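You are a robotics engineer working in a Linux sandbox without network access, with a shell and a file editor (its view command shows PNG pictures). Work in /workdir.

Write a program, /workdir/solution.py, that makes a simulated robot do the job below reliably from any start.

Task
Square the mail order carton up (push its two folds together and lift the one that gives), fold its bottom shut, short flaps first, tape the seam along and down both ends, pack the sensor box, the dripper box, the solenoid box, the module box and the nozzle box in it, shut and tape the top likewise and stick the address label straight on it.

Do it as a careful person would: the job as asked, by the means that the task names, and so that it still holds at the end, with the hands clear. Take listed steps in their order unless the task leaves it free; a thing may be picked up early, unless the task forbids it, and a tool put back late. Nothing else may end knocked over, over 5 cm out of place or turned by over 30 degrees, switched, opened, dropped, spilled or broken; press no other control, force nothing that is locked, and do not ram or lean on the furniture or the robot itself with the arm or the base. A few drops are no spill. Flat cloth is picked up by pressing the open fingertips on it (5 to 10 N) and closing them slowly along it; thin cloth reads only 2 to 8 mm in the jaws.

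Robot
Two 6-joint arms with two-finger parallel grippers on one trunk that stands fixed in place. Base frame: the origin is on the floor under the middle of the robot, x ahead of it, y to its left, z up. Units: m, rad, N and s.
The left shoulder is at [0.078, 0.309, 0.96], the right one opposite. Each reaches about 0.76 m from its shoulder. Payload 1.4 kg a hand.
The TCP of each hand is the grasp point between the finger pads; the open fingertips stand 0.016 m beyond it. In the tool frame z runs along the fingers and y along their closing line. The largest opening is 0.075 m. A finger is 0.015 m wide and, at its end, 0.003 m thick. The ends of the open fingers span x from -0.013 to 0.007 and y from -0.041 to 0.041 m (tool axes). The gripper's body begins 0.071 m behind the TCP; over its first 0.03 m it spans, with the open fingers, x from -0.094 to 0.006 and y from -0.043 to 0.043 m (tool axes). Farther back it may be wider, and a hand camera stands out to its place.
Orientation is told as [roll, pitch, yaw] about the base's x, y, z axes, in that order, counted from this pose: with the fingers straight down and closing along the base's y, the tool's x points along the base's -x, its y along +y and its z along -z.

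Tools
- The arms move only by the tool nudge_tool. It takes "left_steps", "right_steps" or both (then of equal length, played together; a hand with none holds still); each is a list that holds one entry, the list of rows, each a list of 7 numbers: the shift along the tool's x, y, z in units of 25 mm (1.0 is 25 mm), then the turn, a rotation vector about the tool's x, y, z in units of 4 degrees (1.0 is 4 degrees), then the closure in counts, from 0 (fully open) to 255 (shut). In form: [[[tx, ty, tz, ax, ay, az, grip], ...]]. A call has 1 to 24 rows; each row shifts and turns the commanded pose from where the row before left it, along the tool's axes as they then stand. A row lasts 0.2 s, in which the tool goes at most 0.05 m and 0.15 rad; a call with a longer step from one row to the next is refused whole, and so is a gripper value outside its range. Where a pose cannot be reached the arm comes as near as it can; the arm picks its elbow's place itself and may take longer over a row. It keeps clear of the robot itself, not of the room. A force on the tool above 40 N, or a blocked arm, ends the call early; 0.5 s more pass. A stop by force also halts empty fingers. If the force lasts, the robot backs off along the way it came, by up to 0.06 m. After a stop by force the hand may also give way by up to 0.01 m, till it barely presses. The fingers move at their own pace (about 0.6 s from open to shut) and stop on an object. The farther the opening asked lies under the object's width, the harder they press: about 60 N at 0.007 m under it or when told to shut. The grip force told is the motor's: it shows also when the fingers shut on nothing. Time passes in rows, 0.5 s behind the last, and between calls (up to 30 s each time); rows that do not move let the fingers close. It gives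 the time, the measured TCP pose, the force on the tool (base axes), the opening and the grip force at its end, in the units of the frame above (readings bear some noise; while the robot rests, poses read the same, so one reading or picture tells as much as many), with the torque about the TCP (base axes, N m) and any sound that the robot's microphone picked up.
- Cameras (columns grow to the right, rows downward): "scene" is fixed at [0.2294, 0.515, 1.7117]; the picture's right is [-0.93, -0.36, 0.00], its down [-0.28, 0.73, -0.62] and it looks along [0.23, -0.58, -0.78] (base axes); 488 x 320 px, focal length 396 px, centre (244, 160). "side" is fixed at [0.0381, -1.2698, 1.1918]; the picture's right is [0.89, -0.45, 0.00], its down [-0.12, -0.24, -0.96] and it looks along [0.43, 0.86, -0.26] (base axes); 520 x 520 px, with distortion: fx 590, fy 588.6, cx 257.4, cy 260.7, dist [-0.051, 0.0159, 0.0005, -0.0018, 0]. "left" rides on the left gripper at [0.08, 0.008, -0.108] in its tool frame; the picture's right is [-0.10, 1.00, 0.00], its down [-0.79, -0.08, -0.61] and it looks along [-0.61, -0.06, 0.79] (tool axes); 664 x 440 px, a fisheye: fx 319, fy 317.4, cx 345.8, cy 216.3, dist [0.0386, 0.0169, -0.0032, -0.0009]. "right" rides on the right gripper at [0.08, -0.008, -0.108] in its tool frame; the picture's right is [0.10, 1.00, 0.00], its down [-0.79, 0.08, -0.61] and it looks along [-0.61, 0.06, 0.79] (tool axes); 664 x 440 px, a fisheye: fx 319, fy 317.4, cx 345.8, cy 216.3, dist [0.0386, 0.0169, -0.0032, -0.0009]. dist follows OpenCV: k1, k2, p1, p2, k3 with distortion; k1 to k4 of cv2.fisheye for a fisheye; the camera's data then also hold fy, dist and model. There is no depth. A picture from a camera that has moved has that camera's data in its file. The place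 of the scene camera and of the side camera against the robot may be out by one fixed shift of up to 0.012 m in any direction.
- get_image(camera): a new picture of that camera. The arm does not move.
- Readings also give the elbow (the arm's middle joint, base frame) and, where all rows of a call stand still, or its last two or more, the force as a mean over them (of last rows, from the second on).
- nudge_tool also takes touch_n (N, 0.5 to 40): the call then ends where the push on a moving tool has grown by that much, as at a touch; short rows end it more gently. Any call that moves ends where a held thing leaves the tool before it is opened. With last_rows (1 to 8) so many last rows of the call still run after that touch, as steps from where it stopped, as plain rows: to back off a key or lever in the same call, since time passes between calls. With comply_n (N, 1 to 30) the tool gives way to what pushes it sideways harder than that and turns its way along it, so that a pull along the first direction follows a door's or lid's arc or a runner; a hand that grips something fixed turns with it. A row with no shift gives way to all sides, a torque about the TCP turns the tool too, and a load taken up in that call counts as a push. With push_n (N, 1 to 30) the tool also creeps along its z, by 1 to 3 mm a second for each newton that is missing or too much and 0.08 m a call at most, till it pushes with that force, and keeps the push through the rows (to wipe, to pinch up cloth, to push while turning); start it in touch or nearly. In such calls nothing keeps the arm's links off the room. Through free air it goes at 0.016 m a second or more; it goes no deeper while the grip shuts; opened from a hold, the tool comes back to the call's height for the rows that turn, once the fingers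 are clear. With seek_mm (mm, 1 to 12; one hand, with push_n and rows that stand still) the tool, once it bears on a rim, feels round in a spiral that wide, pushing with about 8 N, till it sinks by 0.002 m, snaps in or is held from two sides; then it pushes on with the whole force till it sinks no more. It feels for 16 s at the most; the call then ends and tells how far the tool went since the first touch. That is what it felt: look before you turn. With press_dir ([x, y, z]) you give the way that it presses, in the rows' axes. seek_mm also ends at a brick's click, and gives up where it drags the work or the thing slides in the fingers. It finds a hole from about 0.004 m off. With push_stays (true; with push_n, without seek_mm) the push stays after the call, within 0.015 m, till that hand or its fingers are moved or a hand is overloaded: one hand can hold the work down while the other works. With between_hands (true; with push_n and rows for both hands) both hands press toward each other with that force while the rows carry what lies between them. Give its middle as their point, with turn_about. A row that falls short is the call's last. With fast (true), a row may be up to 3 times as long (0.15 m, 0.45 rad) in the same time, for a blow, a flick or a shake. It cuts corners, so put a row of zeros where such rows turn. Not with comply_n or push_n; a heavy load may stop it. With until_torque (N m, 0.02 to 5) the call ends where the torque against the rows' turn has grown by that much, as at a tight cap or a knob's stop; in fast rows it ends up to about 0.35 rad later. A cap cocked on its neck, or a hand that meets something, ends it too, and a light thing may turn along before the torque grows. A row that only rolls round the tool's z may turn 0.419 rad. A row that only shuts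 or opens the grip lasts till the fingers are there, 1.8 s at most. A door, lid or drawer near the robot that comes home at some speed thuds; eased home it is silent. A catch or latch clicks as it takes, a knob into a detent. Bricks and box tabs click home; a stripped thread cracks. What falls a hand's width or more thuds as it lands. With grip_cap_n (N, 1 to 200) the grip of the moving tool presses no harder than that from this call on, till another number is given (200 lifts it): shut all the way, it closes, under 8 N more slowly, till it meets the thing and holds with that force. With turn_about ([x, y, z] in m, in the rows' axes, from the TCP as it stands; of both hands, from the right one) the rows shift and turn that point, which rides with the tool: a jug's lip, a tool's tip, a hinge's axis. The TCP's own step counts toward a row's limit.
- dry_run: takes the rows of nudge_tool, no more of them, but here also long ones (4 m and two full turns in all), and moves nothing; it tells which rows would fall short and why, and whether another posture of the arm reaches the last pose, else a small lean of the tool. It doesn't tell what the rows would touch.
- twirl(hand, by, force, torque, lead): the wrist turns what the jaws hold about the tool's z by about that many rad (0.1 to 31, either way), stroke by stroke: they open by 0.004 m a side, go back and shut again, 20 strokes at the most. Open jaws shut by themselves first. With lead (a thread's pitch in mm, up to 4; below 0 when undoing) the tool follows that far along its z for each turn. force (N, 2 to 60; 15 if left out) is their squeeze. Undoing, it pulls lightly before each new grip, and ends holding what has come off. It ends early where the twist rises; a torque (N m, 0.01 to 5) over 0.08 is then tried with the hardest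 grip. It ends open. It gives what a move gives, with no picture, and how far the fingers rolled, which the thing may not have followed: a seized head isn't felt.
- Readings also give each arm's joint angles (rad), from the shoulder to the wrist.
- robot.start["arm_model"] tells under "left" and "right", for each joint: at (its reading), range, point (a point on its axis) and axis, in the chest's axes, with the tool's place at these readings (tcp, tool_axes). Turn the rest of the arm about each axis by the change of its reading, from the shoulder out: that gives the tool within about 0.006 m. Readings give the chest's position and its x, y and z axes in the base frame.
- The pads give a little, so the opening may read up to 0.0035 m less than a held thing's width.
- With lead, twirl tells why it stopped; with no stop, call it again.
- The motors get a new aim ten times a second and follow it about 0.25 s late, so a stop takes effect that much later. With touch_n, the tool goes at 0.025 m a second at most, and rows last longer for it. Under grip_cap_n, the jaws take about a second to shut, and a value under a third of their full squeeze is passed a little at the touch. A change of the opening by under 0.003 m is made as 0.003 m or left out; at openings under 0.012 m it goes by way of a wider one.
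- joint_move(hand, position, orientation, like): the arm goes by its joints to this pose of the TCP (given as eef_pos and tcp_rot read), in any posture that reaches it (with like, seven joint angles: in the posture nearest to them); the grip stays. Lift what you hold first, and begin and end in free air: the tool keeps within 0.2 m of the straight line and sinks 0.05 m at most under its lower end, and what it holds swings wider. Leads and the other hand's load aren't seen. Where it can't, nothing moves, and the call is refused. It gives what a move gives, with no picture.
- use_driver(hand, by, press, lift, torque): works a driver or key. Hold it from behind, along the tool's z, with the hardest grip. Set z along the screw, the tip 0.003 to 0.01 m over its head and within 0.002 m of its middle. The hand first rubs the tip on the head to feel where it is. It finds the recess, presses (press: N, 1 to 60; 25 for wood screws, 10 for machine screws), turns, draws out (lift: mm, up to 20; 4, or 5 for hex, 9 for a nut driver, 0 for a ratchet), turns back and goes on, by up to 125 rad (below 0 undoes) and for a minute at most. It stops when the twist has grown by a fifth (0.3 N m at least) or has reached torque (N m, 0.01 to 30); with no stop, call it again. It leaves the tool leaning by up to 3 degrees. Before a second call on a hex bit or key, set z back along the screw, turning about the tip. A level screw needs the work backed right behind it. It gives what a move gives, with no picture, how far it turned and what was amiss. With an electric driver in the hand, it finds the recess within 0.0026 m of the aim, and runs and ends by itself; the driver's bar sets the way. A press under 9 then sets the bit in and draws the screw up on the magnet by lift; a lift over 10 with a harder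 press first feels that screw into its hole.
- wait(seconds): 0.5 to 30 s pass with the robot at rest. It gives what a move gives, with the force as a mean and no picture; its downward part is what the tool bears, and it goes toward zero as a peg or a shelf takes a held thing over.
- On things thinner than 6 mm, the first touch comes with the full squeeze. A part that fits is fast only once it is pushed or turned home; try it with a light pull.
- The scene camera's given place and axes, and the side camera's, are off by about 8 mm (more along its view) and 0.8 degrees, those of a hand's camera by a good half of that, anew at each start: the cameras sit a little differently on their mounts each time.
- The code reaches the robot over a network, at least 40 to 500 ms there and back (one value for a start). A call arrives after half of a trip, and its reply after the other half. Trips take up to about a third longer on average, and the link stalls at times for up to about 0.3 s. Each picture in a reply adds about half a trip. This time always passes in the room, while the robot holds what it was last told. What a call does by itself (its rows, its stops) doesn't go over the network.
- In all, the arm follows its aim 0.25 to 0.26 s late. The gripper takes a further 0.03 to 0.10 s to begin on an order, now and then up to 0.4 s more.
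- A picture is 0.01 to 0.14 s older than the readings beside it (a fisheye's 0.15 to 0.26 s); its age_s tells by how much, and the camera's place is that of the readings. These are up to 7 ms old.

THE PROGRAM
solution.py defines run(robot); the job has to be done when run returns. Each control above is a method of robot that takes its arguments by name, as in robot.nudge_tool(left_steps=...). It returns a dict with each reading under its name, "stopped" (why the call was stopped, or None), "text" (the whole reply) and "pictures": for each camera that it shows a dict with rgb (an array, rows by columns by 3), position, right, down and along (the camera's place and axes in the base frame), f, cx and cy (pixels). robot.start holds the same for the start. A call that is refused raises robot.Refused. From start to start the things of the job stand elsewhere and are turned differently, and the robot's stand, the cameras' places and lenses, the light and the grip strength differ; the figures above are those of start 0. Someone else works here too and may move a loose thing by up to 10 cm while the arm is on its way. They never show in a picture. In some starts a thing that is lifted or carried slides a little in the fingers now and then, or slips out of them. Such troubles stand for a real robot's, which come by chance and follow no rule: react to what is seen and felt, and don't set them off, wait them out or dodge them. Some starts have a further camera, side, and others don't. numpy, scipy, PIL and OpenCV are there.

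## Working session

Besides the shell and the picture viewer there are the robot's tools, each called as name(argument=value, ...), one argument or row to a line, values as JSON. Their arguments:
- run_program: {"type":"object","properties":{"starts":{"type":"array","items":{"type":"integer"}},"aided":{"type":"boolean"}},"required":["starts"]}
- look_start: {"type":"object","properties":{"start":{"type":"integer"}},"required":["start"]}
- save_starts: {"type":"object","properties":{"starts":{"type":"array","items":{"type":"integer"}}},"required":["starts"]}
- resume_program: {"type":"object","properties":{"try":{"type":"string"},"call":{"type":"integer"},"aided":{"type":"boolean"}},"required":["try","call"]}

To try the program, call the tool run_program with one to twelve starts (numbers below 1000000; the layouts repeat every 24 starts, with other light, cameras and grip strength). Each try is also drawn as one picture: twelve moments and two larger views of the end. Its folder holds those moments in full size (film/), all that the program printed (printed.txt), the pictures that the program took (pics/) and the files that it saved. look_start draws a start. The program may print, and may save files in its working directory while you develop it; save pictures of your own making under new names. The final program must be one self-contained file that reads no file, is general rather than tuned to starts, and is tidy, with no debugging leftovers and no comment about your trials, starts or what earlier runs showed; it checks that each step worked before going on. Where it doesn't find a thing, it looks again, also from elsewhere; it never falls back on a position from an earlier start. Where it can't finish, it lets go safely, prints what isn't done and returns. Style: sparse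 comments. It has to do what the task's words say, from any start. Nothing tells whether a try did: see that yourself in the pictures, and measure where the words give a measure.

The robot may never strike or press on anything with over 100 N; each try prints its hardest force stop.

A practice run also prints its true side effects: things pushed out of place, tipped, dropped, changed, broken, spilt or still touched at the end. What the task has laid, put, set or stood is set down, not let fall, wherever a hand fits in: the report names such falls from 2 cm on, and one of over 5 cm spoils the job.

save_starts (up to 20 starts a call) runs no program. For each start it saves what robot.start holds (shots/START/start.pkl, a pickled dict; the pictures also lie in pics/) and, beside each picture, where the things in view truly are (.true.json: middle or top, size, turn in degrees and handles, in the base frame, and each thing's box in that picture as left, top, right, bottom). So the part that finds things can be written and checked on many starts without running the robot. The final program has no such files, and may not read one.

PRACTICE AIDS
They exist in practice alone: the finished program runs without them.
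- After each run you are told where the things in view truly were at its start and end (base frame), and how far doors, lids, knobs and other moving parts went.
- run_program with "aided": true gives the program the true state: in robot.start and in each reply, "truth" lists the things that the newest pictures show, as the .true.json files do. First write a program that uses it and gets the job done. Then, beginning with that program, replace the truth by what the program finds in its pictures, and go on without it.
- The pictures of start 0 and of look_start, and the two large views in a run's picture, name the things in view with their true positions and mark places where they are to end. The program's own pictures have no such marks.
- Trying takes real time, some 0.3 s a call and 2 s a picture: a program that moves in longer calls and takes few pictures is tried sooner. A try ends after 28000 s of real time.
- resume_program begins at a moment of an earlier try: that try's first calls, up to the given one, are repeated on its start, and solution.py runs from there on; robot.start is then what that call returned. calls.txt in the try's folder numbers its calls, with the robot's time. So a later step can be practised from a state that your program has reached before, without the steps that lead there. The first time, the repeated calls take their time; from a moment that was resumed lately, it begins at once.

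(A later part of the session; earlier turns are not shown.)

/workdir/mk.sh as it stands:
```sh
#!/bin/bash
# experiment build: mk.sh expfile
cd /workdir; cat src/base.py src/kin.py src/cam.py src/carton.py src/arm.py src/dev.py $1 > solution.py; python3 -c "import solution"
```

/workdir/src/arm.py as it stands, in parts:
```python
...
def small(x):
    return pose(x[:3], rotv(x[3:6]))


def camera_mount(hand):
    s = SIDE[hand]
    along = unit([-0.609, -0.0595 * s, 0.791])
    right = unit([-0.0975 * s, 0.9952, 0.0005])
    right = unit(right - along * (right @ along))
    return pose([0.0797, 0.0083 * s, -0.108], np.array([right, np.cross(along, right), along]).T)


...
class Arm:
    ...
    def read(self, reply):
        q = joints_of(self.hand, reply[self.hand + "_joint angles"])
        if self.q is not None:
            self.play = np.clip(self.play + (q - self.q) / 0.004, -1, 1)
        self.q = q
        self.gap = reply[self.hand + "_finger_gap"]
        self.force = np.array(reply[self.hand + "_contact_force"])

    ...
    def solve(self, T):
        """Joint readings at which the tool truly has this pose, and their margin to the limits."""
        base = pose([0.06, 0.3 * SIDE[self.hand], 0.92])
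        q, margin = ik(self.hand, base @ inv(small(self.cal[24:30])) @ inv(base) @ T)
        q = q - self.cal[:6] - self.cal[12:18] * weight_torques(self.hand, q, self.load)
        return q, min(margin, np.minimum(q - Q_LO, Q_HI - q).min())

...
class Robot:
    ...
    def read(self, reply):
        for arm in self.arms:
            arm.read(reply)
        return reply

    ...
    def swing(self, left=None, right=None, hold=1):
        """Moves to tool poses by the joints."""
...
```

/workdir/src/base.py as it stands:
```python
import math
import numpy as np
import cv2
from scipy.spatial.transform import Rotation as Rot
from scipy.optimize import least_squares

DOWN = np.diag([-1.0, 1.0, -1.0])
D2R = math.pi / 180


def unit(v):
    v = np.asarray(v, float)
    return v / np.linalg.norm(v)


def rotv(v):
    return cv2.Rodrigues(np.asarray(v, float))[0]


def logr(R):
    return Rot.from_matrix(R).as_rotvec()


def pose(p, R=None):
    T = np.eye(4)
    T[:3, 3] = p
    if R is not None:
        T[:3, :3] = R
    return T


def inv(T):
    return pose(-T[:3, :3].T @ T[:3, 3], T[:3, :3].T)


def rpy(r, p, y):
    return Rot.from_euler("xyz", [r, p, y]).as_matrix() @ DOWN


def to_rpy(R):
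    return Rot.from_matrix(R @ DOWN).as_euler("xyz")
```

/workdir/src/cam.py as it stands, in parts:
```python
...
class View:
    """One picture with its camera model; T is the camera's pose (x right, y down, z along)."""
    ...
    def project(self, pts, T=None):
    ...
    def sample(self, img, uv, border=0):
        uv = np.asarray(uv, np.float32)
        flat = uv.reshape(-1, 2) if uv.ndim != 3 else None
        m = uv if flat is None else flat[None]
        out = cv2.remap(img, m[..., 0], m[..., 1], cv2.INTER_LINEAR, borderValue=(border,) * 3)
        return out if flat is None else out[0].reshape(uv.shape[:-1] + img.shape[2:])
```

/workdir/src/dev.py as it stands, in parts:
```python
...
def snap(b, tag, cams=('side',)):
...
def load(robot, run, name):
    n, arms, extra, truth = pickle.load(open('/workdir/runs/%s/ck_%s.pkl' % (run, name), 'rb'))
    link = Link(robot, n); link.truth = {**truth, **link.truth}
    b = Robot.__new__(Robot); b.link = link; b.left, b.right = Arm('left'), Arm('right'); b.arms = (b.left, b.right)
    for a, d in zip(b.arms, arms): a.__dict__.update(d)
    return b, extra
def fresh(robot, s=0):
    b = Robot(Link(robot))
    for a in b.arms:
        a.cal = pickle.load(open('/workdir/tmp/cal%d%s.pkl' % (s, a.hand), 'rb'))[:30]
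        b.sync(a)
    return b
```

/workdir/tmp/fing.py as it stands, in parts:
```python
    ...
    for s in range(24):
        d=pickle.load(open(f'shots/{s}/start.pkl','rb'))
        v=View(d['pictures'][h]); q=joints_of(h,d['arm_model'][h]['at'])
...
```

```bash
cd /workdir && cat src/carton.py src/arm.py src/dev.py && cat exp3.py exp4.py
```

```text
# ---------------------------------------------------------------- the carton's shape
TABLE = 0.74
LONG, WIDE, CARD = 0.24, 0.17, 0.0035
HIGH_LONG, HIGH_SHORT, FLAP, SLOT = 0.0505, 0.047, 0.0865, 0.002
WALLS = ("front", "right", "back", "left")


def wall_frames(shear):
    """Wall frames in the carton's frame: x from bottom to top, z inward, origin on the card's mid-plane."""
    c, s = math.cos(shear), math.sin(shear)
    corners = np.array([[0, LONG / 2, 0], [0, -LONG / 2, 0], [0, -LONG / 2 - WIDE * c, WIDE * s],
                        [0, LONG / 2 - WIDE * c, WIDE * s]]) + [0, 0, CARD / 2]
    frames = []
    for i, turn in enumerate((0, -shear, math.pi, math.pi - shear)):
        R = rx(turn)
        frames.append(pose((corners[i] + corners[(i + 1) % 4]) / 2 - R[:, 2] * CARD / 2, R))
    return frames


def carton_plates(T, shear, bottom, top):
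    """Poses and half sizes of the four walls, the four bottom flaps and the four top flaps."""
    poses, halves = [None] * 12, [None] * 12
    for i, W in enumerate(wall_frames(shear)):
        W = T @ W
        high, half = (HIGH_SHORT, WIDE / 2) if i % 2 else (HIGH_LONG, LONG / 2)
        poses[i], halves[i] = W, (high, half, CARD / 2)
        for k, end, angle in ((4, -1, bottom[i]), (8, 1, top[i])):
            R = ry(-end * angle)
            poses[k + i] = W @ pose(np.array([end * high, 0, 0]) + end * FLAP / 2 * R[:, 0], R)
            halves[k + i] = (FLAP / 2, half - SLOT, CARD / 2)
    return np.array(poses), np.array(halves)


def hit_depth(origin, dirs, poses, halves):
    """Distance along each ray to each box (inf where it misses)."""
    o = np.einsum("bij,bi->bj", poses[:, :3, :3], origin - poses[:, :3, 3])
    d = np.einsum("ni,bij->nbj", dirs, poses[:, :3, :3])
    d = np.where(np.abs(d) < 1e-9, 1e-9, d)
    a, b = (-halves - o) / d, (halves - o) / d
    near, far = np.minimum(a, b).max(-1), np.maximum(a, b).min(-1)
    return np.where((near <= far) & (far > 0), np.maximum(near, 0), np.inf)


def edge_samples(halves, step):
    """Points along the boxes' edges: box index, place and direction in the box's frame."""
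    idx, pts, dirs = [], [], []
    for b, h in enumerate(halves):
        for a in range(3):
            if h[a] < 0.005:
                continue
            n = max(2, int(2 * h[a] / step))
            for s1 in (-1, 1):
                for s2 in (-1, 1):
                    p = np.zeros((n, 3))
                    p[:, a] = (np.arange(n) + 0.5) / n * 2 - 1
                    p[:, (a + 1) % 3], p[:, (a + 2) % 3] = s1, s2
                    pts.append(p * h)
                    dirs.append(np.tile(np.eye(3)[a], (n, 1)))
                    idx += [b] * n
    return np.array(idx), np.vstack(pts), np.vstack(dirs)


def place(poses, idx, pts):
    return np.einsum("nij,nj->ni", poses[idx, :3, :3], pts) + poses[idx, :3, 3]


def outline(view, poses, halves, step=0.008):
    """Edge samples that lie on the boxes' silhouette in this view, with their outward picture normals."""
    idx, pts, dirs = edge_samples(halves, step)
    P = place(poses, idx, pts)
    uv = view.project(P)
    tan = view.project(place(poses, idx, pts + dirs * 0.002)) - uv
    size = np.linalg.norm(tan, axis=1)
    keep = (uv[:, 0] > 6) & (uv[:, 0] < view.w - 7) & (uv[:, 1] > 6) & (uv[:, 1] < view.h - 7) & (size > 0.15)
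    idx, pts, uv, tan = idx[keep], pts[keep], uv[keep], tan[keep] / size[keep, None]
    n = np.stack([-tan[:, 1], tan[:, 0]], 1)
    eye = view.T[:3, 3]

    def covered(off):
        return np.isfinite(hit_depth(eye, view.rays(uv + n * off), poses, halves)).any(1)

    plus, minus = covered(0.1) | covered(3.0), covered(-0.1) | covered(-3.0)
    keep = plus != minus
    n[plus] *= -1
    return idx[keep], pts[keep], uv[keep], n[keep]


# ---------------------------------------------------------------- arms
LAG = np.array([0.008, 0.020, 0.020, 0.021, 0.021, 0.017])
STIFF = np.array([80.0, 80.0, 80.0, 10.0, 10.0, 10.0])
TIP = 0.016
# calibration: joint zeros, camera mount, sag per N m, gear play, arm mount
CAL_MEAN = np.r_[np.zeros(12), 0, 0.0004, 0.0004, 0.008, 0.012, 0, -0.003, -0.001, -0.0006, -0.0013, -0.0017, -0.0015,
                 0, 0, -0.003, -0.002, -0.015, 0]
CAL_SIGMA = np.r_[0.008, 0.02, 0.025, 0.05, 0.035, 0.06, [0.003] * 3, [0.005] * 3, 1e-4, 0.0008, 0.001, 0.002, 0.003,
                  1e-4, [0.0007] * 6, [0.012] * 2, 0.005, 0.004, 0.008, 0.002]


def small(x):
    return pose(x[:3], rotv(x[3:6]))


def camera_mount(hand):
    s = SIDE[hand]
    along = unit([-0.609, -0.0595 * s, 0.791])
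    right = unit([-0.0975 * s, 0.9952, 0.0005])
    right = unit(right - along * (right @ along))
    return pose([0.0797, 0.0083 * s, -0.108], np.array([right, np.cross(along, right), along]).T)


def weight_torques(hand, q, load=None):
    """Joint torques from the arm's own weight and from a held load (mass, place in the tool's frame)."""
    pts, axes, T = chain(hand, q)
    parts = [(1, (pts[1] + pts[2]) / 2, 1.0), (2, pts[2] * 0.55 + pts[3] * 0.45, 1.0), (3, (pts[3] + pts[4]) / 2, 0.45),
             (4, pts[4], 0.4), (5, pts[4] + T[:3, 2] * 0.07, 0.65)]
    if load:
        parts.append((5, T[:3, 3] + T[:3, :3] @ load[1], load[0]))
    tau = np.zeros(6)
    for j, p, m in parts:
        r = p - pts[:j + 1]
        tau[:j + 1] += 9.81 * m * (r[:, 0] * axes[:j + 1, 1] - r[:, 1] * axes[:j + 1, 0])
    return tau


def true_pose(hand, cal, q, tau, play):
    base = pose([0.06, 0.3 * SIDE[hand], 0.92])
    return base @ small(cal[24:30]) @ inv(base) @ fk(hand, q + cal[:6] + cal[12:18] * tau + cal[18:24] * play)


def frame(z, x=None, y=None):
    """Tool axes with the fingers along z and the x (or y) axis as near as can be to the given one."""
    z = unit(z)
    y = unit(np.cross(z, x)) if y is None else unit(np.asarray(y, float) - z * (z @ y))
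    return np.array([np.cross(y, z), y, z]).T


def tip_pose(tip, R):
    return pose(np.asarray(tip, float) - TIP * R[:, 2], R)


def between(A, B, t):
    return pose(A[:3, 3] + (B[:3, 3] - A[:3, 3]) * t, A[:3, :3] @ rotv(logr(A[:3, :3].T @ B[:3, :3]) * t))


def apart(A, B):
    return np.linalg.norm(A[:3, 3] - B[:3, 3]), np.linalg.norm(logr(A[:3, :3].T @ B[:3, :3]))


class Arm:
    def __init__(self, hand):
        self.hand = hand
        self.cal = CAL_MEAN.copy()
        self.grip = 0
        self.load = self.push = None
        self.point = np.array([0, 0, TIP])
        self.q = self.q_cmd = self.goal = None
        self.play, self.lead = np.zeros(6), np.zeros(6)
        self.gap = 0.075
        self.force = np.zeros(3)

    def read(self, reply):
        q = joints_of(self.hand, reply[self.hand + "_joint angles"])
        if self.q is not None:
            self.play = np.clip(self.play + (q - self.q) / 0.004, -1, 1)
        self.q = q
        self.gap = reply[self.hand + "_finger_gap"]
        self.force = np.array(reply[self.hand + "_contact_force"])

    def state(self):
        return self.q, weight_torques(self.hand, self.q, self.load), self.play

    def at(self, q):
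        return true_pose(self.hand, self.cal, q, weight_torques(self.hand, q, self.load), 0.0)

    @property
    def T(self):
        return true_pose(self.hand, self.cal, *self.state())

    @property
    def tip(self):
        T = self.T
        return T[:3, 3] + TIP * T[:3, 2]

    def solve(self, T):
        """Joint readings at which the tool truly has this pose, and their margin to the limits."""
        base = pose([0.06, 0.3 * SIDE[self.hand], 0.92])
        q, margin = ik(self.hand, base @ inv(small(self.cal[24:30])) @ inv(base) @ T)
        q = q - self.cal[:6] - self.cal[12:18] * weight_torques(self.hand, q, self.load)
        return q, min(margin, np.minimum(q - Q_LO, Q_HI - q).min())

    def droop(self, q):
        """How far the joints give under the held load and the push that the tool is to exert."""
        tau = np.zeros(6)
        if self.load:
            tau += weight_torques(self.hand, q, self.load) - weight_torques(self.hand, q)
        if self.push is not None:
            pts, axes, T = chain(self.hand, q)
            tau -= np.cross(axes, T[:3, 3] + T[:3, :3] @ self.point - pts) @ self.push
        return tau / STIFF

    def commands(self, qs):
        """Motor aims that lead the wanted joint path by the friction's lag and the load's droop."""
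        out, here = [], self.q.copy()
        lead = self.lead
        for q in qs:
            moves = np.abs(q - here) > 0.003
            lead = np.where(moves, np.sign(q - here) * LAG, lead)
            here = np.where(moves, q, here)
            out.append(np.clip(q + lead - self.droop(q), Q_LO + 0.005, Q_HI - 0.005))
        self.lead = lead
        return out


class Robot:
    """Moves both arms along paths of true tool poses."""

    def __init__(self, link):
        self.link = link
        self.left, self.right = Arm("left"), Arm("right")
        self.arms = (self.left, self.right)
        self.read(link.start)

    def read(self, reply):
        for arm in self.arms:
            arm.read(reply)
        return reply

    def sync(self, arm):
        T = fk(arm.hand, arm.q)
        self.read(self.link.joint_move(hand=arm.hand, position=T[:3, 3].tolist(), orientation=to_rpy(T[:3, :3]).tolist()))
        arm.q_cmd = ik(arm.hand, T)[0]

    def play(self, paths, grips=None, hold=0):
        """Plays joint paths of equal length, one entry a row; returns False where the robot stopped short."""
        aims = {arm: arm.commands(qs) for arm, qs in paths.items()}
        rows = {arm: [] for arm in paths}
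        for i in range(len(next(iter(aims.values())))):
            last = {arm: aims[arm][i - 1] if i else arm.q_cmd for arm in paths}
            n = 1
            for arm in paths:
                shift, turn = apart(fk(arm.hand, last[arm]), fk(arm.hand, aims[arm][i]))
                n = max(n, math.ceil(shift / 0.045), math.ceil(turn / 0.135))
            for arm in paths:
                grip = grips[arm][i] if grips and arm in grips else arm.grip
                for k in range(n):
                    a, b = (last[arm] + (aims[arm][i] - last[arm]) * j / n for j in (k, k + 1))
                    D = inv(fk(arm.hand, a)) @ fk(arm.hand, b)
                    rows[arm].append(([*(D[:3, 3] / 0.025).tolist(), *(logr(D[:3, :3]) / (4 * D2R)).tolist(), float(grip)], b))
        for arm in paths:
            last, q = rows[arm][-1]
            rows[arm] += [([0.0] * 6 + last[6:], q)] * hold
            arm.grip = last[6]
        for k in range(0, len(next(iter(rows.values()))), 24):
            reply = self.read(self.link.nudge_tool(**{a.hand + "_steps": [[r for r, _ in rows[a][k:k + 24]]] for a in paths}))
            for arm in paths:
                arm.q_cmd = rows[arm][k:k + 24][-1][1]
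            if reply["stopped"] or "short" in reply["text"]:
                print("stopped:", reply["stopped"], reply["text"].split("time_s")[0])
                for arm in paths:
                    self.sync(arm)
                return False
        return True

    def follow(self, left=None, right=None, speed=0.12, hold=1):
        """Moves through tool poses on straight lines; with both hands the lists are played in step."""
        ways = {arm: [arm.T if arm.goal is None else arm.goal] + (list(w) if isinstance(w, list) else [w])
                for arm, w in ((self.left, left), (self.right, right)) if w is not None}
        paths = {arm: [] for arm in ways}
        for i in range(1, max(len(w) for w in ways.values())):
            legs = {arm: (w[min(i, len(w)) - 1], w[min(i, len(w) - 1)]) for arm, w in ways.items()}
            n = max(1, *(math.ceil(max(d / speed, a / (4 * speed)) / 0.2 - 0.1) for d, a in (apart(*g) for g in legs.values())))
            for arm, (A, B) in legs.items():
                for k in range(n):
                    q, margin = arm.solve(between(A, B, (k + 1) / n))
                    if margin < 0:
                        print("out of reach", arm.hand, np.round(q, 2), round(margin, 3))
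                    paths[arm].append(q)
        for arm, w in ways.items():
            arm.goal = w[-1]
        return self.play(paths, hold=hold)

    def swing(self, left=None, right=None, hold=1):
        """Moves to tool poses by the joints."""
        goals = {arm: T for arm, T in ((self.left, left), (self.right, right)) if T is not None}
        ends = {arm: arm.solve(T)[0] for arm, T in goals.items()}
        n = max(2, *(math.ceil(np.abs(q - arm.q).max() / 0.12) for arm, q in ends.items()))
        for arm, T in goals.items():
            arm.goal = T
        return self.play({arm: [arm.q + (q - arm.q) * (k + 1) / n for k in range(n)] for arm, q in ends.items()}, hold=hold)

    def settle(self, *arms):
        """Takes up what is left between the tools and their goals."""
        return self.play({arm: [arm.solve(arm.goal)[0]] for arm in arms}, hold=2)

    def jaws(self, left=None, right=None, **options):
        """Sets the openings, in metres."""
        steps = {}
        for arm, gap in ((self.left, left), (self.right, right)):
            if gap is not None:
                arm.grip = float(np.clip(255 * (1 - gap / 0.075), 0, 255))
                steps[arm.hand + "_steps"] = [[[0.0] * 6 + [arm.grip]] * 2]
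        self.read(self.link.nudge_tool(**steps, **options))


import pickle, os, time
np.set_printoptions(precision=3, suppress=True, linewidth=200)
class Link:
    def __init__(self, robot, n=0):
        self.robot, self.n, self.start, self.Refused = robot, n, robot.start, robot.Refused
        self.truth = {}; self.log = []
        self.note(robot.start)
    def note(self, r):
        for t in r.get('truth', []) or []:
            self.truth[t['name'].replace('mail order ', '')] = t
    def __getattr__(self, name):
        def call(**kw):
            r = getattr(self.robot, name)(**kw)
            self.n += 1; self.note(r); self.last = r
            for line in r['text'].split('\n'):
                if 'heard' in line or 'sound' in line: print('   [%d] %s' % (self.n, line))
            return r
        return call
def angles(link):
    T = link.truth
    g = lambda n: T.get('carton ' + n, {}).get('now', float('nan'))
    return 'wall %.0f bot %s top %s' % (g('right wall'), [g(w + ' bottom flap') for w in WALLS], [g(w + ' top flap') for w in WALLS])
def snap(b, tag, cams=('side',)):
    for c in cams:
        r = b.link.get_image(camera=c)
        cv2.imwrite('%s_%s.png' % (tag, c), r['pictures'][c]['rgb'][..., ::-1])
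    c = b.link.truth.get('carton', {})
    print('[%d]' % b.link.n, tag, c.get('centre'), c.get('yaw'), c.get('tilt'), angles(b.link))
    for a in b.arms:
        if a.goal is not None:
            print('     ', a.hand[0], 'err mm', ((a.T - a.goal)[:3, 3] * 1e3).round(1), 'deg', (logr(a.T[:3, :3] @ a.goal[:3, :3].T) / D2R).round(1), 'F', a.force, 'gap', a.gap)
def save(b, name, **extra):
    pickle.dump((b.link.n, [a.__dict__ for a in b.arms], extra, b.link.truth), open('ck_%s.pkl' % name, 'wb'))
    print('checkpoint', name, 'call', b.link.n)
def load(robot, run, name):
    n, arms, extra, truth = pickle.load(open('/workdir/runs/%s/ck_%s.pkl' % (run, name), 'rb'))
    link = Link(robot, n); link.truth = {**truth, **link.truth}
    b = Robot.__new__(Robot); b.link = link; b.left, b.right = Arm('left'), Arm('right'); b.arms = (b.left, b.right)
    for a, d in zip(b.arms, arms): a.__dict__.update(d)
    return b, extra
def fresh(robot, s=0):
    b = Robot(Link(robot))
    for a in b.arms:
        a.cal = pickle.load(open('/workdir/tmp/cal%d%s.pkl' % (s, a.hand), 'rb'))[:30]
        b.sync(a)
    return b
def run(robot):
    b=fresh(robot); L,R=b.arms
    c=np.array([0.53,-0.195,0.7435])
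    def RL(t): return frame([0.7,-math.tan(t*D2R)*0.8,-0.8],y=[0,1,0])
    def RR(t): return frame([0.0,math.tan(t*D2R),-1],x=[0,1,0])
    lt=c+[0,0.124,-0.003]
    b.jaws(left=0.0,right=0.05)
    b.swing(left=tip_pose(lt+[0,0.01,0.09],RL(22)),right=tip_pose(c+[0,-0.315,0.09],RR(10)))
    b.follow(left=tip_pose(lt+[0,0.004,0],RL(22)),right=tip_pose(c+[0,-0.31,0.002],RR(10)),speed=0.08)
    rt=c+[0,-0.294,0.001]
    b.follow(left=tip_pose(lt,RL(22)),right=tip_pose(rt,RR(10)),speed=0.04)
    snap(b,'a1',('side',))
    save(b,'down')
    for F in (5,10,15,20,25):
        L.push=np.array([0,-F,-2.0]); R.push=np.array([0,F,0.0])
        b.settle(L,R); snap(b,'F%d'%F)
    for tl,tr,dz in ((22,10,0.008),(22,5,0.008),(22,0,0.008),(22,15,0.008),(16,15,0.008),(16,10,0.008),(16,5,0.008),(28,5,0.008),(28,10,0.008)):
        b.follow(left=tip_pose(lt,RL(tl)),right=tip_pose(rt+[0,0,dz],RR(tr)),speed=0.02)
        snap(b,'t%d_%d'%(tl,tr))
        if b.link.truth['carton right wall']['now']>10: break
    snap(b,'e',('left','right'))
def run(robot):
    b=fresh(robot); L,R=b.arms
    b.jaws(right=0.0)
    out=[]
    for (ax,ang) in [('y',a) for a in (0,-10,-20,-30,-40,-50,-60,10,20,30,40,50,60)]+[('x',a) for a in (10,20,30,40,50,60,70,-20,-40)]:
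        a=ang*D2R
        # lean forward always; choose the roll so that the lean is about the wanted tool axis
        if ax=='y' and ang<=0: Rm=ry(a)@DOWN; p=[0.5,-0.33]
        elif ax=='y': Rm=rz(-0.9)@ry(a)@DOWN if ang<0 else rz(-1.75)@ry(a)@DOWN; p=[0.47,-0.27]
        else: Rm=ry(-abs(a))@rz(np.sign(a)*np.pi/2)@DOWN; p=[0.5,-0.33]
        b.swing(right=tip_pose(p+[0.82],Rm),hold=0)
        b.follow(right=tip_pose(p+[0.742],Rm),speed=0.06,hold=2)
        T=R.T; n=-T[2,:3]
        print(ax,ang,'dir',n,'h %.1f'%((T[2,3]-0.753)*1e3),'F',R.force)
        out.append((n,T[2,3]-0.753))
        b.follow(right=tip_pose(p+[0.83],Rm),hold=0)
```

View /workdir/start0/pics/000_scene.png

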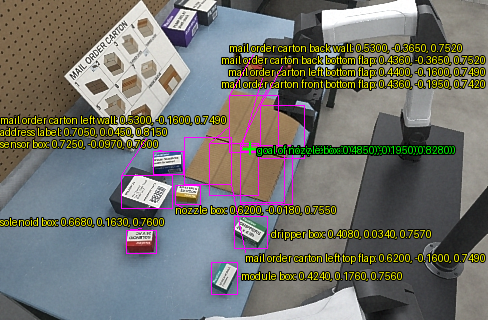

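```bash
cd /workdir
python3 - <<'EOF'
import json
d=json.load(open('shots/0/pics/000_scene.true.json'))
print(type(d))
for t in (d if isinstance(d,list) else d.get('things',d)):
    print(t)
EOF
ls runs/007_start0 runs/007_start0/film; cat runs/007_start0/printed.txt | grep -v "out of reach" | head -60
```

```text
<class 'dict'>
{'name': 'mail order carton', 'centre': [0.53, -0.195, 0.742], 'size': [0.24, 0.101, 0.004], 'yaw': -90.0, 'tilt': 0, 'foot_top_z': [0.74, 0.743]}
{'name': 'sensor box', 'centre': [0.725, -0.097, 0.76], 'size': [0.085, 0.05, 0.04], 'yaw': -152.0, 'tilt': 0, 'foot_top_z': [0.74, 0.78], 'box': [153, 151, 183, 174]}
{'name': 'mail order carton inside', 'top': [0.485, -0.195, 0.828], 'size': [0.228, 0.158], 'yaw': -90.0}
{'name': 'dripper box', 'centre': [0.408, 0.034, 0.757], 'size': [0.075, 0.048, 0.035], 'yaw': 169.0, 'tilt': 0, 'foot_top_z': [0.74, 0.775], 'box': [234, 216, 267, 248]}
{'name': 'solenoid box', 'centre': [0.668, 0.163, 0.76], 'size': [0.065, 0.045, 0.04], 'yaw': 23.0, 'tilt': 0, 'foot_top_z': [0.74, 0.78], 'box': [126, 230, 156, 253]}
{'name': 'module box', 'centre': [0.424, 0.176, 0.756], 'size': [0.06, 0.042, 0.032], 'yaw': -95.0, 'tilt': 0, 'foot_top_z': [0.74, 0.772], 'box': [211, 262, 237, 294]}
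{'name': 'nozzle box', 'centre': [0.62, -0.018, 0.755], 'size': [0.06, 0.04, 0.03], 'yaw': 13.0, 'tilt': 0, 'foot_top_z': [0.74, 0.77], 'box': [175, 185, 200, 204]}
{'name': 'address label', 'centre': [0.705, 0.045, 0.815], 'size': [0.076, 0.114, 0.0], 'yaw': -90.0, 'tilt': 0, 'foot_top_z': [0.814, 0.816], 'box': [121, 175, 172, 208]}
{'name': 'mail order carton front bottom flap', 'centre': [0.436, -0.195, 0.742], 'handles': [[0.401, -0.156, 0.742]], 'moves': 'turns', 'axis': [0.0, 1.0, 0.0], 'pivot': [0.479, -0.195, 0.742], 'now': 0.0, 'shut_open': [90.0, 0.0], 'box': [240, 145, 292, 204]}
{'name': 'mail order carton left bottom flap', 'centre': [0.44, -0.16, 0.749], 'handles': [[0.405, -0.187, 0.75]], 'moves': 'turns', 'axis': [0.0, -1.0, 0.03], 'pivot': [0.483, -0.16, 0.749], 'now': 0.0, 'shut_open': [90.0, 0.0], 'box': [240, 151, 284, 202]}
{'name': 'mail order carton back bottom flap', 'centre': [0.436, -0.365, 0.752], 'handles': [[0.401, -0.404, 0.752]], 'moves': 'turns', 'axis': [0.0, -1.0, 0.0], 'pivot': [0.479, -0.365, 0.752], 'now': 0.0, 'shut_open': [90.0, 0.0], 'box': [260, 105, 304, 158]}
{'name': 'mail order carton left wall', 'centre': [0.53, -0.16, 0.749], 'moves': 'turns', 'axis': [-1.0, 0.0, 0.0], 'pivot': [0.53, -0.245, 0.75], 'now': 2.0, 'shut_open': [90.0, 0.0], 'box': [209, 143, 258, 195]}
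{'name': 'mail order carton right bottom flap', 'centre': [0.44, -0.4, 0.745], 'handles': [[0.405, -0.373, 0.744]], 'moves': 'turns', 'axis': [0.0, 1.0, -0.03], 'pivot': [0.483, -0.4, 0.745], 'now': -0.0, 'shut_open': [90.0, 0.0]}
{'name': 'mail order carton back wall', 'centre': [0.53, -0.365, 0.752], 'moves': 'turns', 'axis': [-1.0, 0.0, 0.0], 'pivot': [0.53, -0.485, 0.75], 'now': 178.0, 'shut_open': [90.0, 0.0], 'box': [229, 95, 278, 152]}
{'name': 'mail order carton right wall', 'centre': [0.53, -0.4, 0.745], 'moves': 'turns', 'axis': [-1.0, 0.0, 0.0], 'pivot': [0.53, -0.315, 0.743], 'now': 2.0, 'shut_open': [90.0, 0.0]}
{'name': 'mail order carton left top flap', 'centre': [0.62, -0.16, 0.749], 'handles': [[0.655, -0.16, 0.749]], 'moves': 'turns', 'axis': [0.0, 1.0, -0.03], 'pivot': [0.577, -0.16, 0.749], 'now': 0.0, 'shut_open': [90.0, 0.0], 'box': [184, 137, 231, 184]}
runs/007_start0:
F10_side.png
F15_side.png
F20_side.png
F25_side.png
F5_side.png
a1_side.png
calls.txt
ck_down.pkl
e_left.png
e_right.png
film
film.png
pics
printed.txt
solution.py
t16_10_side.png
t16_15_side.png
t16_5_side.png
t22_0_side.png
t22_10_side.png
t22_15_side.png
t22_5_side.png
t28_10_side.png
t28_5_side.png

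runs/007_start0/film:
00_0s.png
01_9s.png
02_9s.png
03_14s.png
04_20s.png
05_20s.png
06_27s.png
07_27s.png
08_33s.png
09_41s.png
10_41s.png
11_44s.png
stopped: stopped in row 7 (left hand): the force on the tool passed its limit at 40 N (the readings are from after the stop); the commanded pose is now the measured one 
[10] a1 [0.532, -0.191, 0.743] -91.0 1 wall 2 bot [0.0, -0.0, 0.0, 0.0] top [nan, -0.0, nan, 0.0]
      l err mm [2.4 3.6 5.2] deg [ 0.6 -0.3  0.6] F [-5.7  5.7  3.4] gap 0.0
      r err mm [-11.4  -0.3   3.7] deg [ 0.4  0.4 -0.5] F [ 1.3 -3.8  5.4] gap 0.0498
checkpoint down call 10
[12] F5 [0.532, -0.191, 0.743] -91.0 1 wall 2 bot [0.0, -0.0, 0.0, 0.0] top [nan, -0.0, nan, 0.0]
      l err mm [1.5 1.4 4.7] deg [ 0.4 -0.3  0.3] F [-6.6 11.6  5.4] gap 0.0
      r err mm [-8.9  2.1  4.4] deg [ 0.3  0.5 -0.7] F [-5.9 -2.9  3. ] gap 0.0499
[14] F10 [0.532, -0.19, 0.743] -91.0 1 wall 2 bot [0.0, -0.0, 0.0, 0.0] top [nan, -0.0, nan, 0.0]
      l err mm [ 1.9 -0.7  6.3] deg [ 0.1 -0.5  0.2] F [ 1.1 10.7  4. ] gap 0.0
      r err mm [-10.    4.6   3.9] deg [ 0.5  0.8 -0.4] F [ -0.5 -10.8   6.5] gap 0.0498
[16] F15 [0.533, -0.191, 0.743] -90.0 1 wall 2 bot [0.0, -0.0, 0.0, 0.0] top [nan, -0.0, nan, 0.0]
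      l err mm [ 2.1 -1.9  6.8] deg [-0.2 -0.5  0. ] F [-1.8 15.4  6.1] gap 0.0
      r err mm [1.2 5.2 3.5] deg [-0.1 -1.6  0.1] F [-6.1 -9.2  5.2] gap 0.0499
[18] F20 [0.535, -0.19, 0.743] -90.0 1 wall 2 bot [0.0, -0.0, 0.0, 0.0] top [nan, -0.0, nan, 0.0]
      l err mm [ 1.1 -4.2  7.3] deg [-0.5 -0.4 -0.4] F [-1.  19.3  4.6] gap 0.0
      r err mm [10.   6.2  2.3] deg [ 0.3 -4.1  0.7] F [ -2.1 -13.8   5.6] gap 0.0499
[20] F25 [0.535, -0.191, 0.743] -90.0 1 wall 2 bot [0.0, -0.0, 0.0, 0.0] top [nan, -0.0, nan, 0.0]
      l err mm [ 1.8 -7.2  9.4] deg [-0.9 -0.8 -0.5] F [-0.8 22.3  4.4] gap 0.0
      r err mm [12.   6.5  2.8] deg [ 0.3 -4.5  0.6] F [ -3.1 -18.8   8.4] gap 0.0499
[22] t22_10 [0.539, -0.194, 0.744] -89.0 1 wall 2 bot [0.7, 0.6, -0.2, -0.3] top [nan, -0.0, nan, 0.0]
      l err mm [ 3.8 -9.4  9. ] deg [-1.6 -1.4 -0.5] F [ 0.6 20.2  2.8] gap 0.0
      r err mm [15.6  5.5 -1.4] deg [-0.2 -5.5  0.9] F [ -5.8 -16.8   0.3] gap 0.0499
[24] t22_5 [0.539, -0.194, 0.743] -89.0 0 wall 2 bot [1.3, 1.3, -1.0, -1.0] top [nan, -0.0, nan, 0.0]
      l err mm [ 3.4 -9.7  8.3] deg [-1.7 -1.3 -0.6] F [-0.7 20.8  4.7] gap 0.0
      r err mm [14.4  8.3 -3.9] deg [ 3.2 -4.3  1.4] F [  3.2 -25.1  -0.6] gap 0.0499
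[26] t22_0 [0.534, -0.194, 0.743] -91.0 1 wall 2 bot [1.3, 1.3, -1.0, -1.0] top [nan, 1.3, nan, -1.2]
      l err mm [ 3.4 -9.6  8.3] deg [-1.6 -1.3 -0.7] F [-1.  21.5  5.1] gap 0.0
      r err mm [-3.5  9.6 -5.2] deg [ 3.4  0.6 -0.5] F [  5.1 -27.2  -0.8] gap 0.0499
[28] t22_15 [0.545, -0.195, 0.743] -86.0 1 wall 2 bot [1.2, 1.2, -1.0, -1.0] top [nan, 1.1, nan, -1.1]
      l err mm [  3.  -10.7   8.5] deg [-2.  -1.2 -1. ] F [ 0.1 20.7  2.6] gap 0.0
      r err mm [34.1  8.3 -2.7] deg [ -3.  -13.3   4.5] F [  0.2 -18.2   3.7] gap 0.0499
[30] t16_15 [0.544, -0.196, 0.743] -86.0 1 wall 2 bot [1.2, 1.2, -1.0, -1.0] top [nan, 1.1, nan, -1.1]
      l err mm [  1.2 -13.    8.9] deg [-3.8 -0.5 -1.6] F [-5.9 31.   3.3] gap 0.0
      r err mm [35.   6.5 -2. ] deg [ -3.2 -13.5   4.4] F [ -1.8 -17.3   1.8] gap 0.0501
[32] t16_10 [0.543, -0.197, 0.743] -86.0 1 wall 2 bot [1.2, 1.2, -1.0, -1.0] top [nan, 1.1, nan, -1.1]
      l err mm [  0.8 -14.3   9.8] deg [-3.6 -0.7 -1.5] F [-5.4 29.6  3. ] gap 0.0
      r err mm [35.3  3.  -1.5] deg [ -0.6 -12.    4.6] F [ -0.9 -21.9  -1.6] gap 0.0501
[34] t16_5 [0.541, -0.197, 0.744] -87.0 3 wall 2 bot [1.2, 1.2, -1.0, -1.0] top [nan, 1.1, nan, -1.8]
      l err mm [  1.1 -13.1   9.3] deg [-3.4 -0.7 -1.3] F [-5.5 28.5  4. ] gap 0.0
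      r err mm [23.8  6.4  2. ] deg [ 1.6 -7.3  4.2] F [  3.6 -25.8   0.1] gap 0.0501
[36] t28_5 [0.54, -0.197, 0.747] -87.0 3 wall 2 bot [1.2, 1.2, -1.0, -1.0] top [nan, 1.2, nan, -1.9]
      l err mm [ -1.1 -14.9   8.2] deg [-1.8 -0.7 -0.8] F [ 4.8 18.8  3.2] gap 0.0
      r err mm [23.8  5.6  6.9] deg [ 1.4 -7.2  4. ] F [ -7.9 -17.7   0.8] gap 0.0501
[38] t28_10 [0.543, -0.197, 0.744] -86.0 1 wall 2 bot [1.2, 1.2, -1.0, -1.0] top [nan, 1.3, nan, -1.3]
      l err mm [ -0.8 -14.    8. ] deg [-1.7 -0.7 -0.8] F [ 4.4 16.7  3.3] gap 0.0
      r err mm [33.4  5.8 -2.7] deg [-2.8 -9.9  5.1] F [ -5.6 -16.9   1.1] gap 0.0503
[40] e [0.543, -0.197, 0.744] -86.0 1 wall 2 bot [1.2, 1.2, -1.0, -1.0] top [nan, 1.3, nan, -1.3]
      l err mm [ -0.8 -14.    8. ] deg [-1.7 -0.7 -0.8] F [ 4.4 16.7  3.3] gap 0.0
      r err mm [33.4  5.8 -2.7] deg [-2.8 -9.9  5.1] F [ -5.6 -16.9   1.1] gap 0.0503
```

View /workdir/start0/pics/000_side.png

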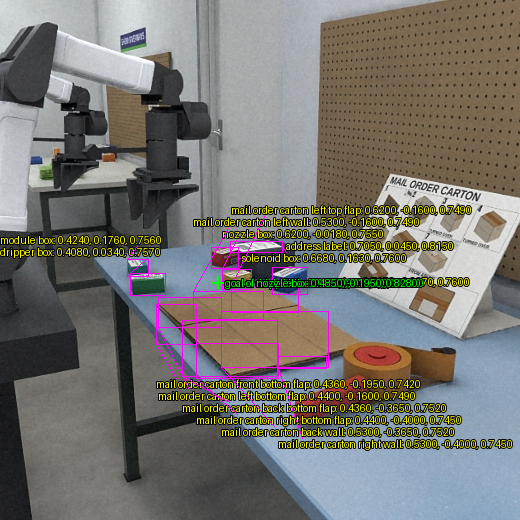

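View /workdir/tmp/r0_right.png

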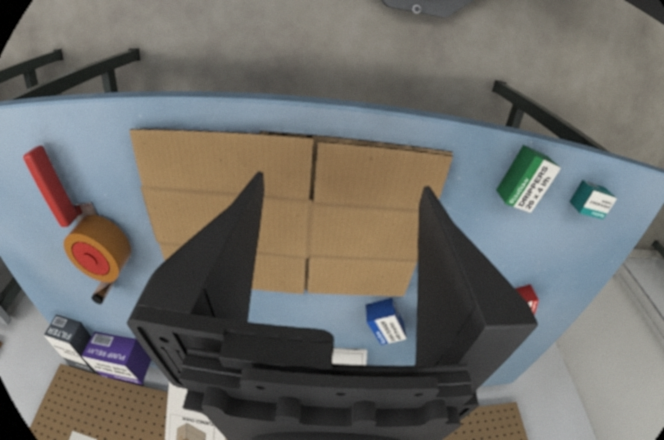

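```bash
cd /workdir && python3 - <<'EOF'
import json,glob,pickle
for s in (0,1):
    names=set()
    for f in glob.glob(f'shots/{s}/pics/*.true.json'):
        d=json.load(open(f))
        print(f,list(d.keys()))
        for t in d['things']: names.add(t['name'])
    print(sorted(names))
EOF
ls tmp | head -100; cat mont.py
```

```text
shots/0/pics/000_side.true.json ['time_s', 'things']
shots/0/pics/000_scene.true.json ['time_s', 'things']
shots/0/pics/000_right.true.json ['time_s', 'things']
shots/0/pics/000_left.true.json ['time_s', 'things']
['address label', 'dripper box', 'mail order carton', 'mail order carton back bottom flap', 'mail order carton back wall', 'mail order carton front bottom flap', 'mail order carton inside', 'mail order carton left bottom flap', 'mail order carton left top flap', 'mail order carton left wall', 'mail order carton right bottom flap', 'mail order carton right wall', 'module box', 'nozzle box', 'sensor box', 'solenoid box']
shots/1/pics/000_side.true.json ['time_s', 'things']
shots/1/pics/000_scene.true.json ['time_s', 'things']
shots/1/pics/000_right.true.json ['time_s', 'things']
shots/1/pics/000_left.true.json ['time_s', 'things']
['address label', 'dripper box', 'mail order carton', 'mail order carton back bottom flap', 'mail order carton back wall', 'mail order carton front bottom flap', 'mail order carton inside', 'mail order carton left bottom flap', 'mail order carton left top flap', 'mail order carton left wall', 'mail order carton right bottom flap', 'mail order carton right wall', 'module box', 'nozzle box', 'sensor box', 'solenoid box']
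a.py
all0.png
all1.png
allside.png
cal0left.pkl
cal0right.pkl
cal3left.pkl
cal3right.pkl
fing.py
fit0.pkl
fit1.py
fit2.py
fit3.pkl
fit3.py
fleft.png
fright.png
gleft.png
gright.png
k.py
m.png
o.py
r0_left.png
r0_right.png
r0_scene.png
r0_side.png
r10_left.png
r10_right.png
r10_scene.png
r10_side.png
r11_left.png
r11_right.png
r11_scene.png
r11_side.png
r12_left.png
r12_right.png
r12_scene.png
r12_side.png
r13_left.png
r13_right.png
r13_scene.png
r13_side.png
r14_left.png
r14_right.png
r14_scene.png
r14_side.png
r15_left.png
r15_right.png
r15_scene.png
r15_side.png
r16_left.png
r16_right.png
r16_scene.png
r16_side.png
r17_left.png
r17_right.png
r17_scene.png
r17_side.png
r18_left.png
r18_right.png
r18_scene.png
r18_side.png
r19_left.png
r19_right.png
r19_scene.png
r19_side.png
r1_left.png
r1_right.png
r1_scene.png
r1_side.png
r20_left.png
r20_right.png
r20_scene.png
r20_side.png
r21_left.png
r21_right.png
r21_scene.png
r21_side.png
r22_left.png
r22_right.png
r22_scene.png
r22_side.png
r23_left.png
r23_right.png
r23_scene.png
r23_side.png
r2_left.png
r2_right.png
r2_scene.png
r2_side.png
r3_left.png
r3_right.png
r3_scene.png
r3_side.png
r4_left.png
r4_right.png
r4_scene.png
r4_side.png
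r5_left.png
r5_right.png
r5_scene.png
import sys,cv2,numpy as np,os
# usage: mont.py out cols width files...
out,cols,w=sys.argv[1],int(sys.argv[2]),int(sys.argv[3])
ims=[]
for f in sys.argv[4:]:
    crop=None
    if '@' in f: f,c=f.split('@'); crop=[int(x) for x in c.split(',')]
    im=cv2.imread(f)
    if crop: im=im[crop[1]:crop[3],crop[0]:crop[2]]
    s=w/im.shape[1]
    im=cv2.resize(im,None,fx=s,fy=s,interpolation=cv2.INTER_AREA if s<1 else cv2.INTER_CUBIC)
    cv2.putText(im,os.path.basename(f)[:-4],(4,14),0,0.5,(0,255,255),1)
    ims.append(im)
rows=[]
for i in range(0,len(ims),cols):
    r=ims[i:i+cols]; h=max(x.shape[0] for x in r)
    row=np.zeros((h,w*cols,3),np.uint8)
    for k,x in enumerate(r): row[:x.shape[0],k*w:k*w+x.shape[1]]=x[:,:w]
    rows.append(row)
cv2.imwrite(out,np.vstack(rows))
```

```bash
cd /workdir && cat > tmp/ortho.py <<'EOF'
import sys,pickle,json,glob
exec(open('src/base.py').read()); exec(open('src/cam.py').read())
S=220
tiles=[]
for s in range(24):
    st=pickle.load(open(f'shots/{s}/start.pkl','rb'))
    xs=np.arange(1.1,0.0,-1/S); ys=np.arange(0.6,-0.9,-1/S)
    X,Y=np.meshgrid(xs,ys,indexing='ij'); P=np.stack([X,Y,np.full_like(X,0.75)],-1)
    v=View(st['pictures']['scene']); im=v.sample(v.rgb,v.project(P))
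    m=im.sum(-1)==0
    v=View(st['pictures']['right']); im2=v.sample(v.rgb,v.project(P)); im[m]=im2[m]
    im=im[...,::-1].copy()
    px=lambda x,y:(int((0.6-y)*S),int((1.1-x)*S))
    for sy in (0.3,-0.3):
        cv2.circle(im,px(0.06,sy),int(0.49*S),(0,255,255),1)
    cv2.putText(im,str(s),(4,16),0,0.6,(0,0,255),2)
    tiles.append(im)
for k in range(2):
    t=tiles[12*k:12*k+12]
    cv2.imwrite(f'tmp/ortho{k}.png',np.vstack([np.hstack(t[i:i+4]) for i in (0,4,8)]))
EOF
python3 tmp/ortho.py
```

```text
(no output)
```

View /workdir/tmp/ortho0.png

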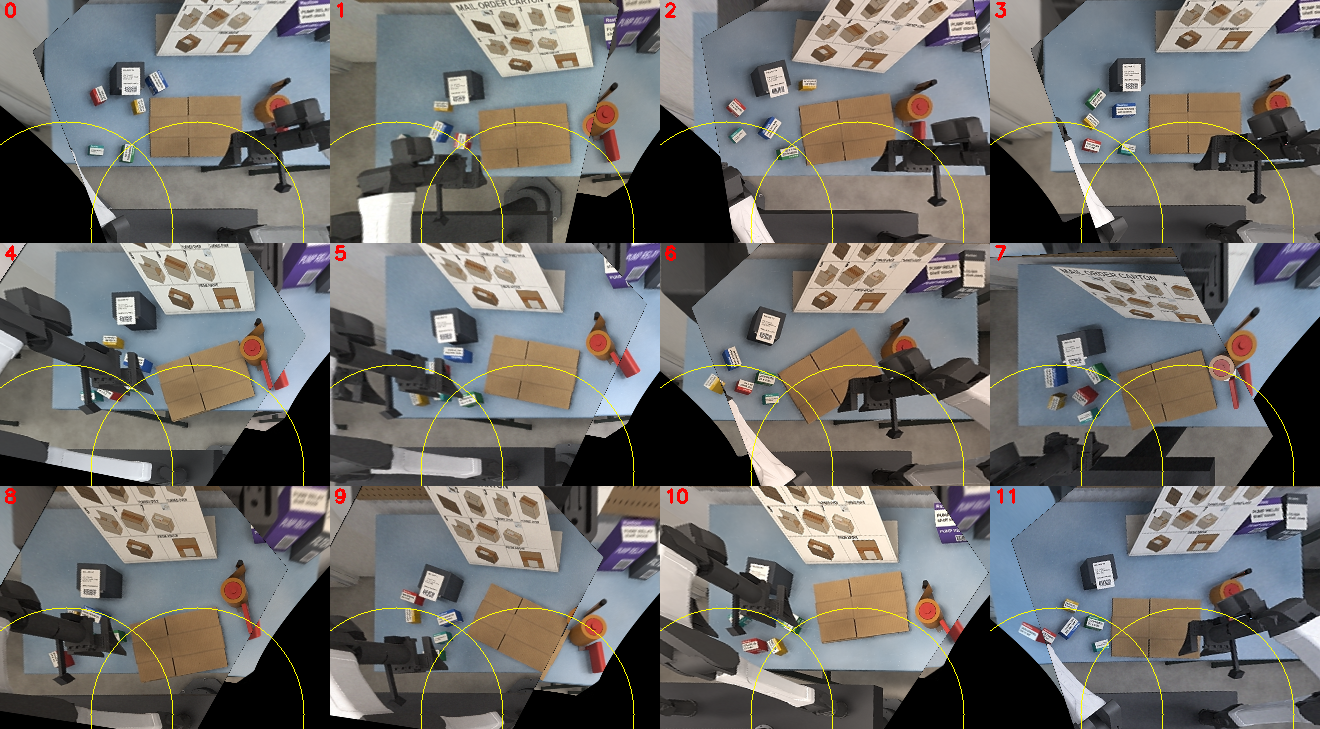

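View /workdir/tmp/ortho1.png

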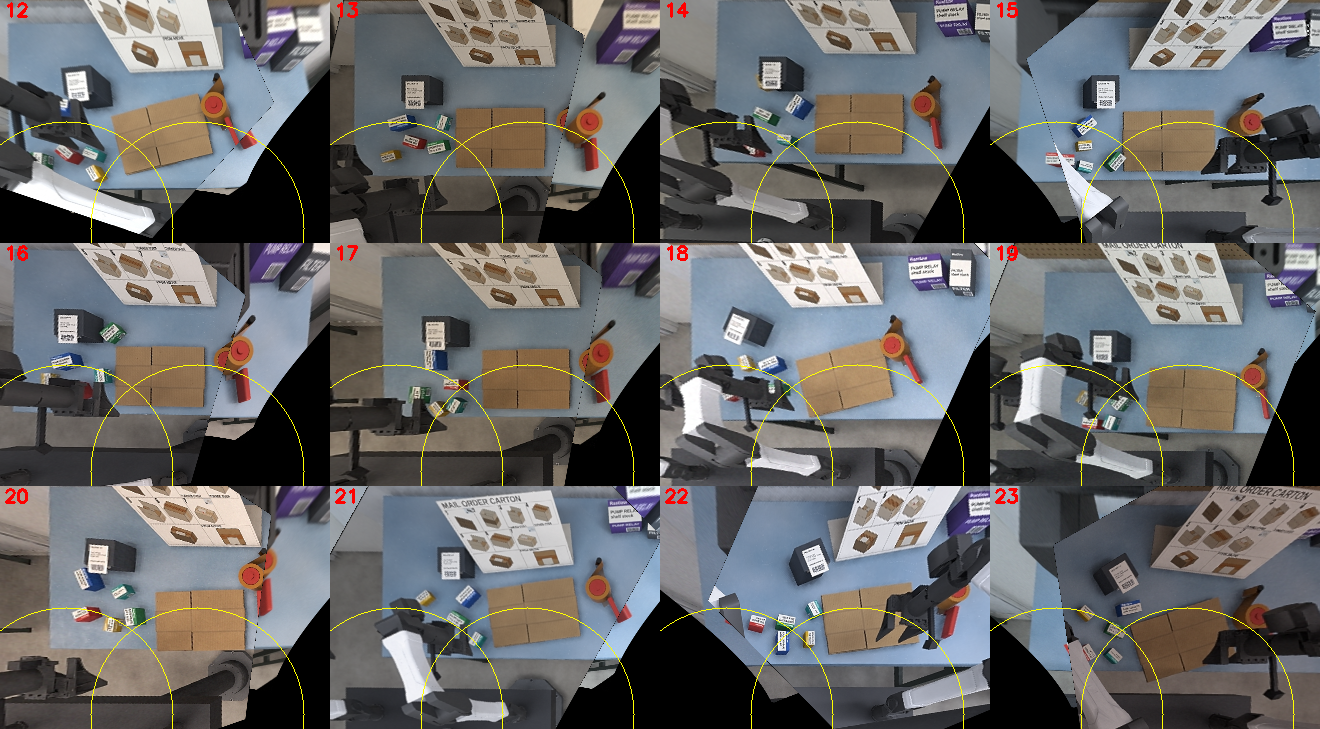

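```bash
cd /workdir && cat > exp5.py <<'EOF'
def cam_pose(arm, eye, at, up):
    z=unit(np.asarray(at,float)-eye); x=unit(np.cross(-np.asarray(up,float),z)); y=np.cross(z,x)
    return pose(eye,np.array([x,y,z]).T)@inv(camera_mount(arm.hand)@small(arm.cal[6:12]))
def run(robot):
    b=fresh(robot); L,R=b.arms
    g=np.array([0.60,-0.61,0.765])
    views=[('top',np.array([0.50,-0.60,0.97]),[0.60,-0.61,0.765],[-1,0,0]),
           ('top2',np.array([0.56,-0.56,0.93]),[0.66,-0.58,0.765],[-1,0,0]),
           ('left',np.array([0.56,-0.42,0.90]),[0.67,-0.57,0.765],[0,0.5,-1]),
           ('hand',np.array([0.36,-0.58,0.93]),[0.48,-0.64,0.765],[-1,0,0]),
           ('board',np.array([0.55,-0.30,1.0]),[0.92,-0.28,0.86],[0,0,-1]),
           ]
    for n,eye,at,up in views:
        T=cam_pose(R,eye,at,up); q,m=R.solve(T); print(n,T[:3,3],q,m)
        if m<0: continue
        b.swing(right=T,hold=3); snap(b,n,('right',))
    for k,t in b.link.truth.items():
        if 'gun' in k or 'feeder' in k or 'board' in k or 'tape' in k: print(t)
EOF
./mk.sh exp5.py
```

```text
(no output)
```

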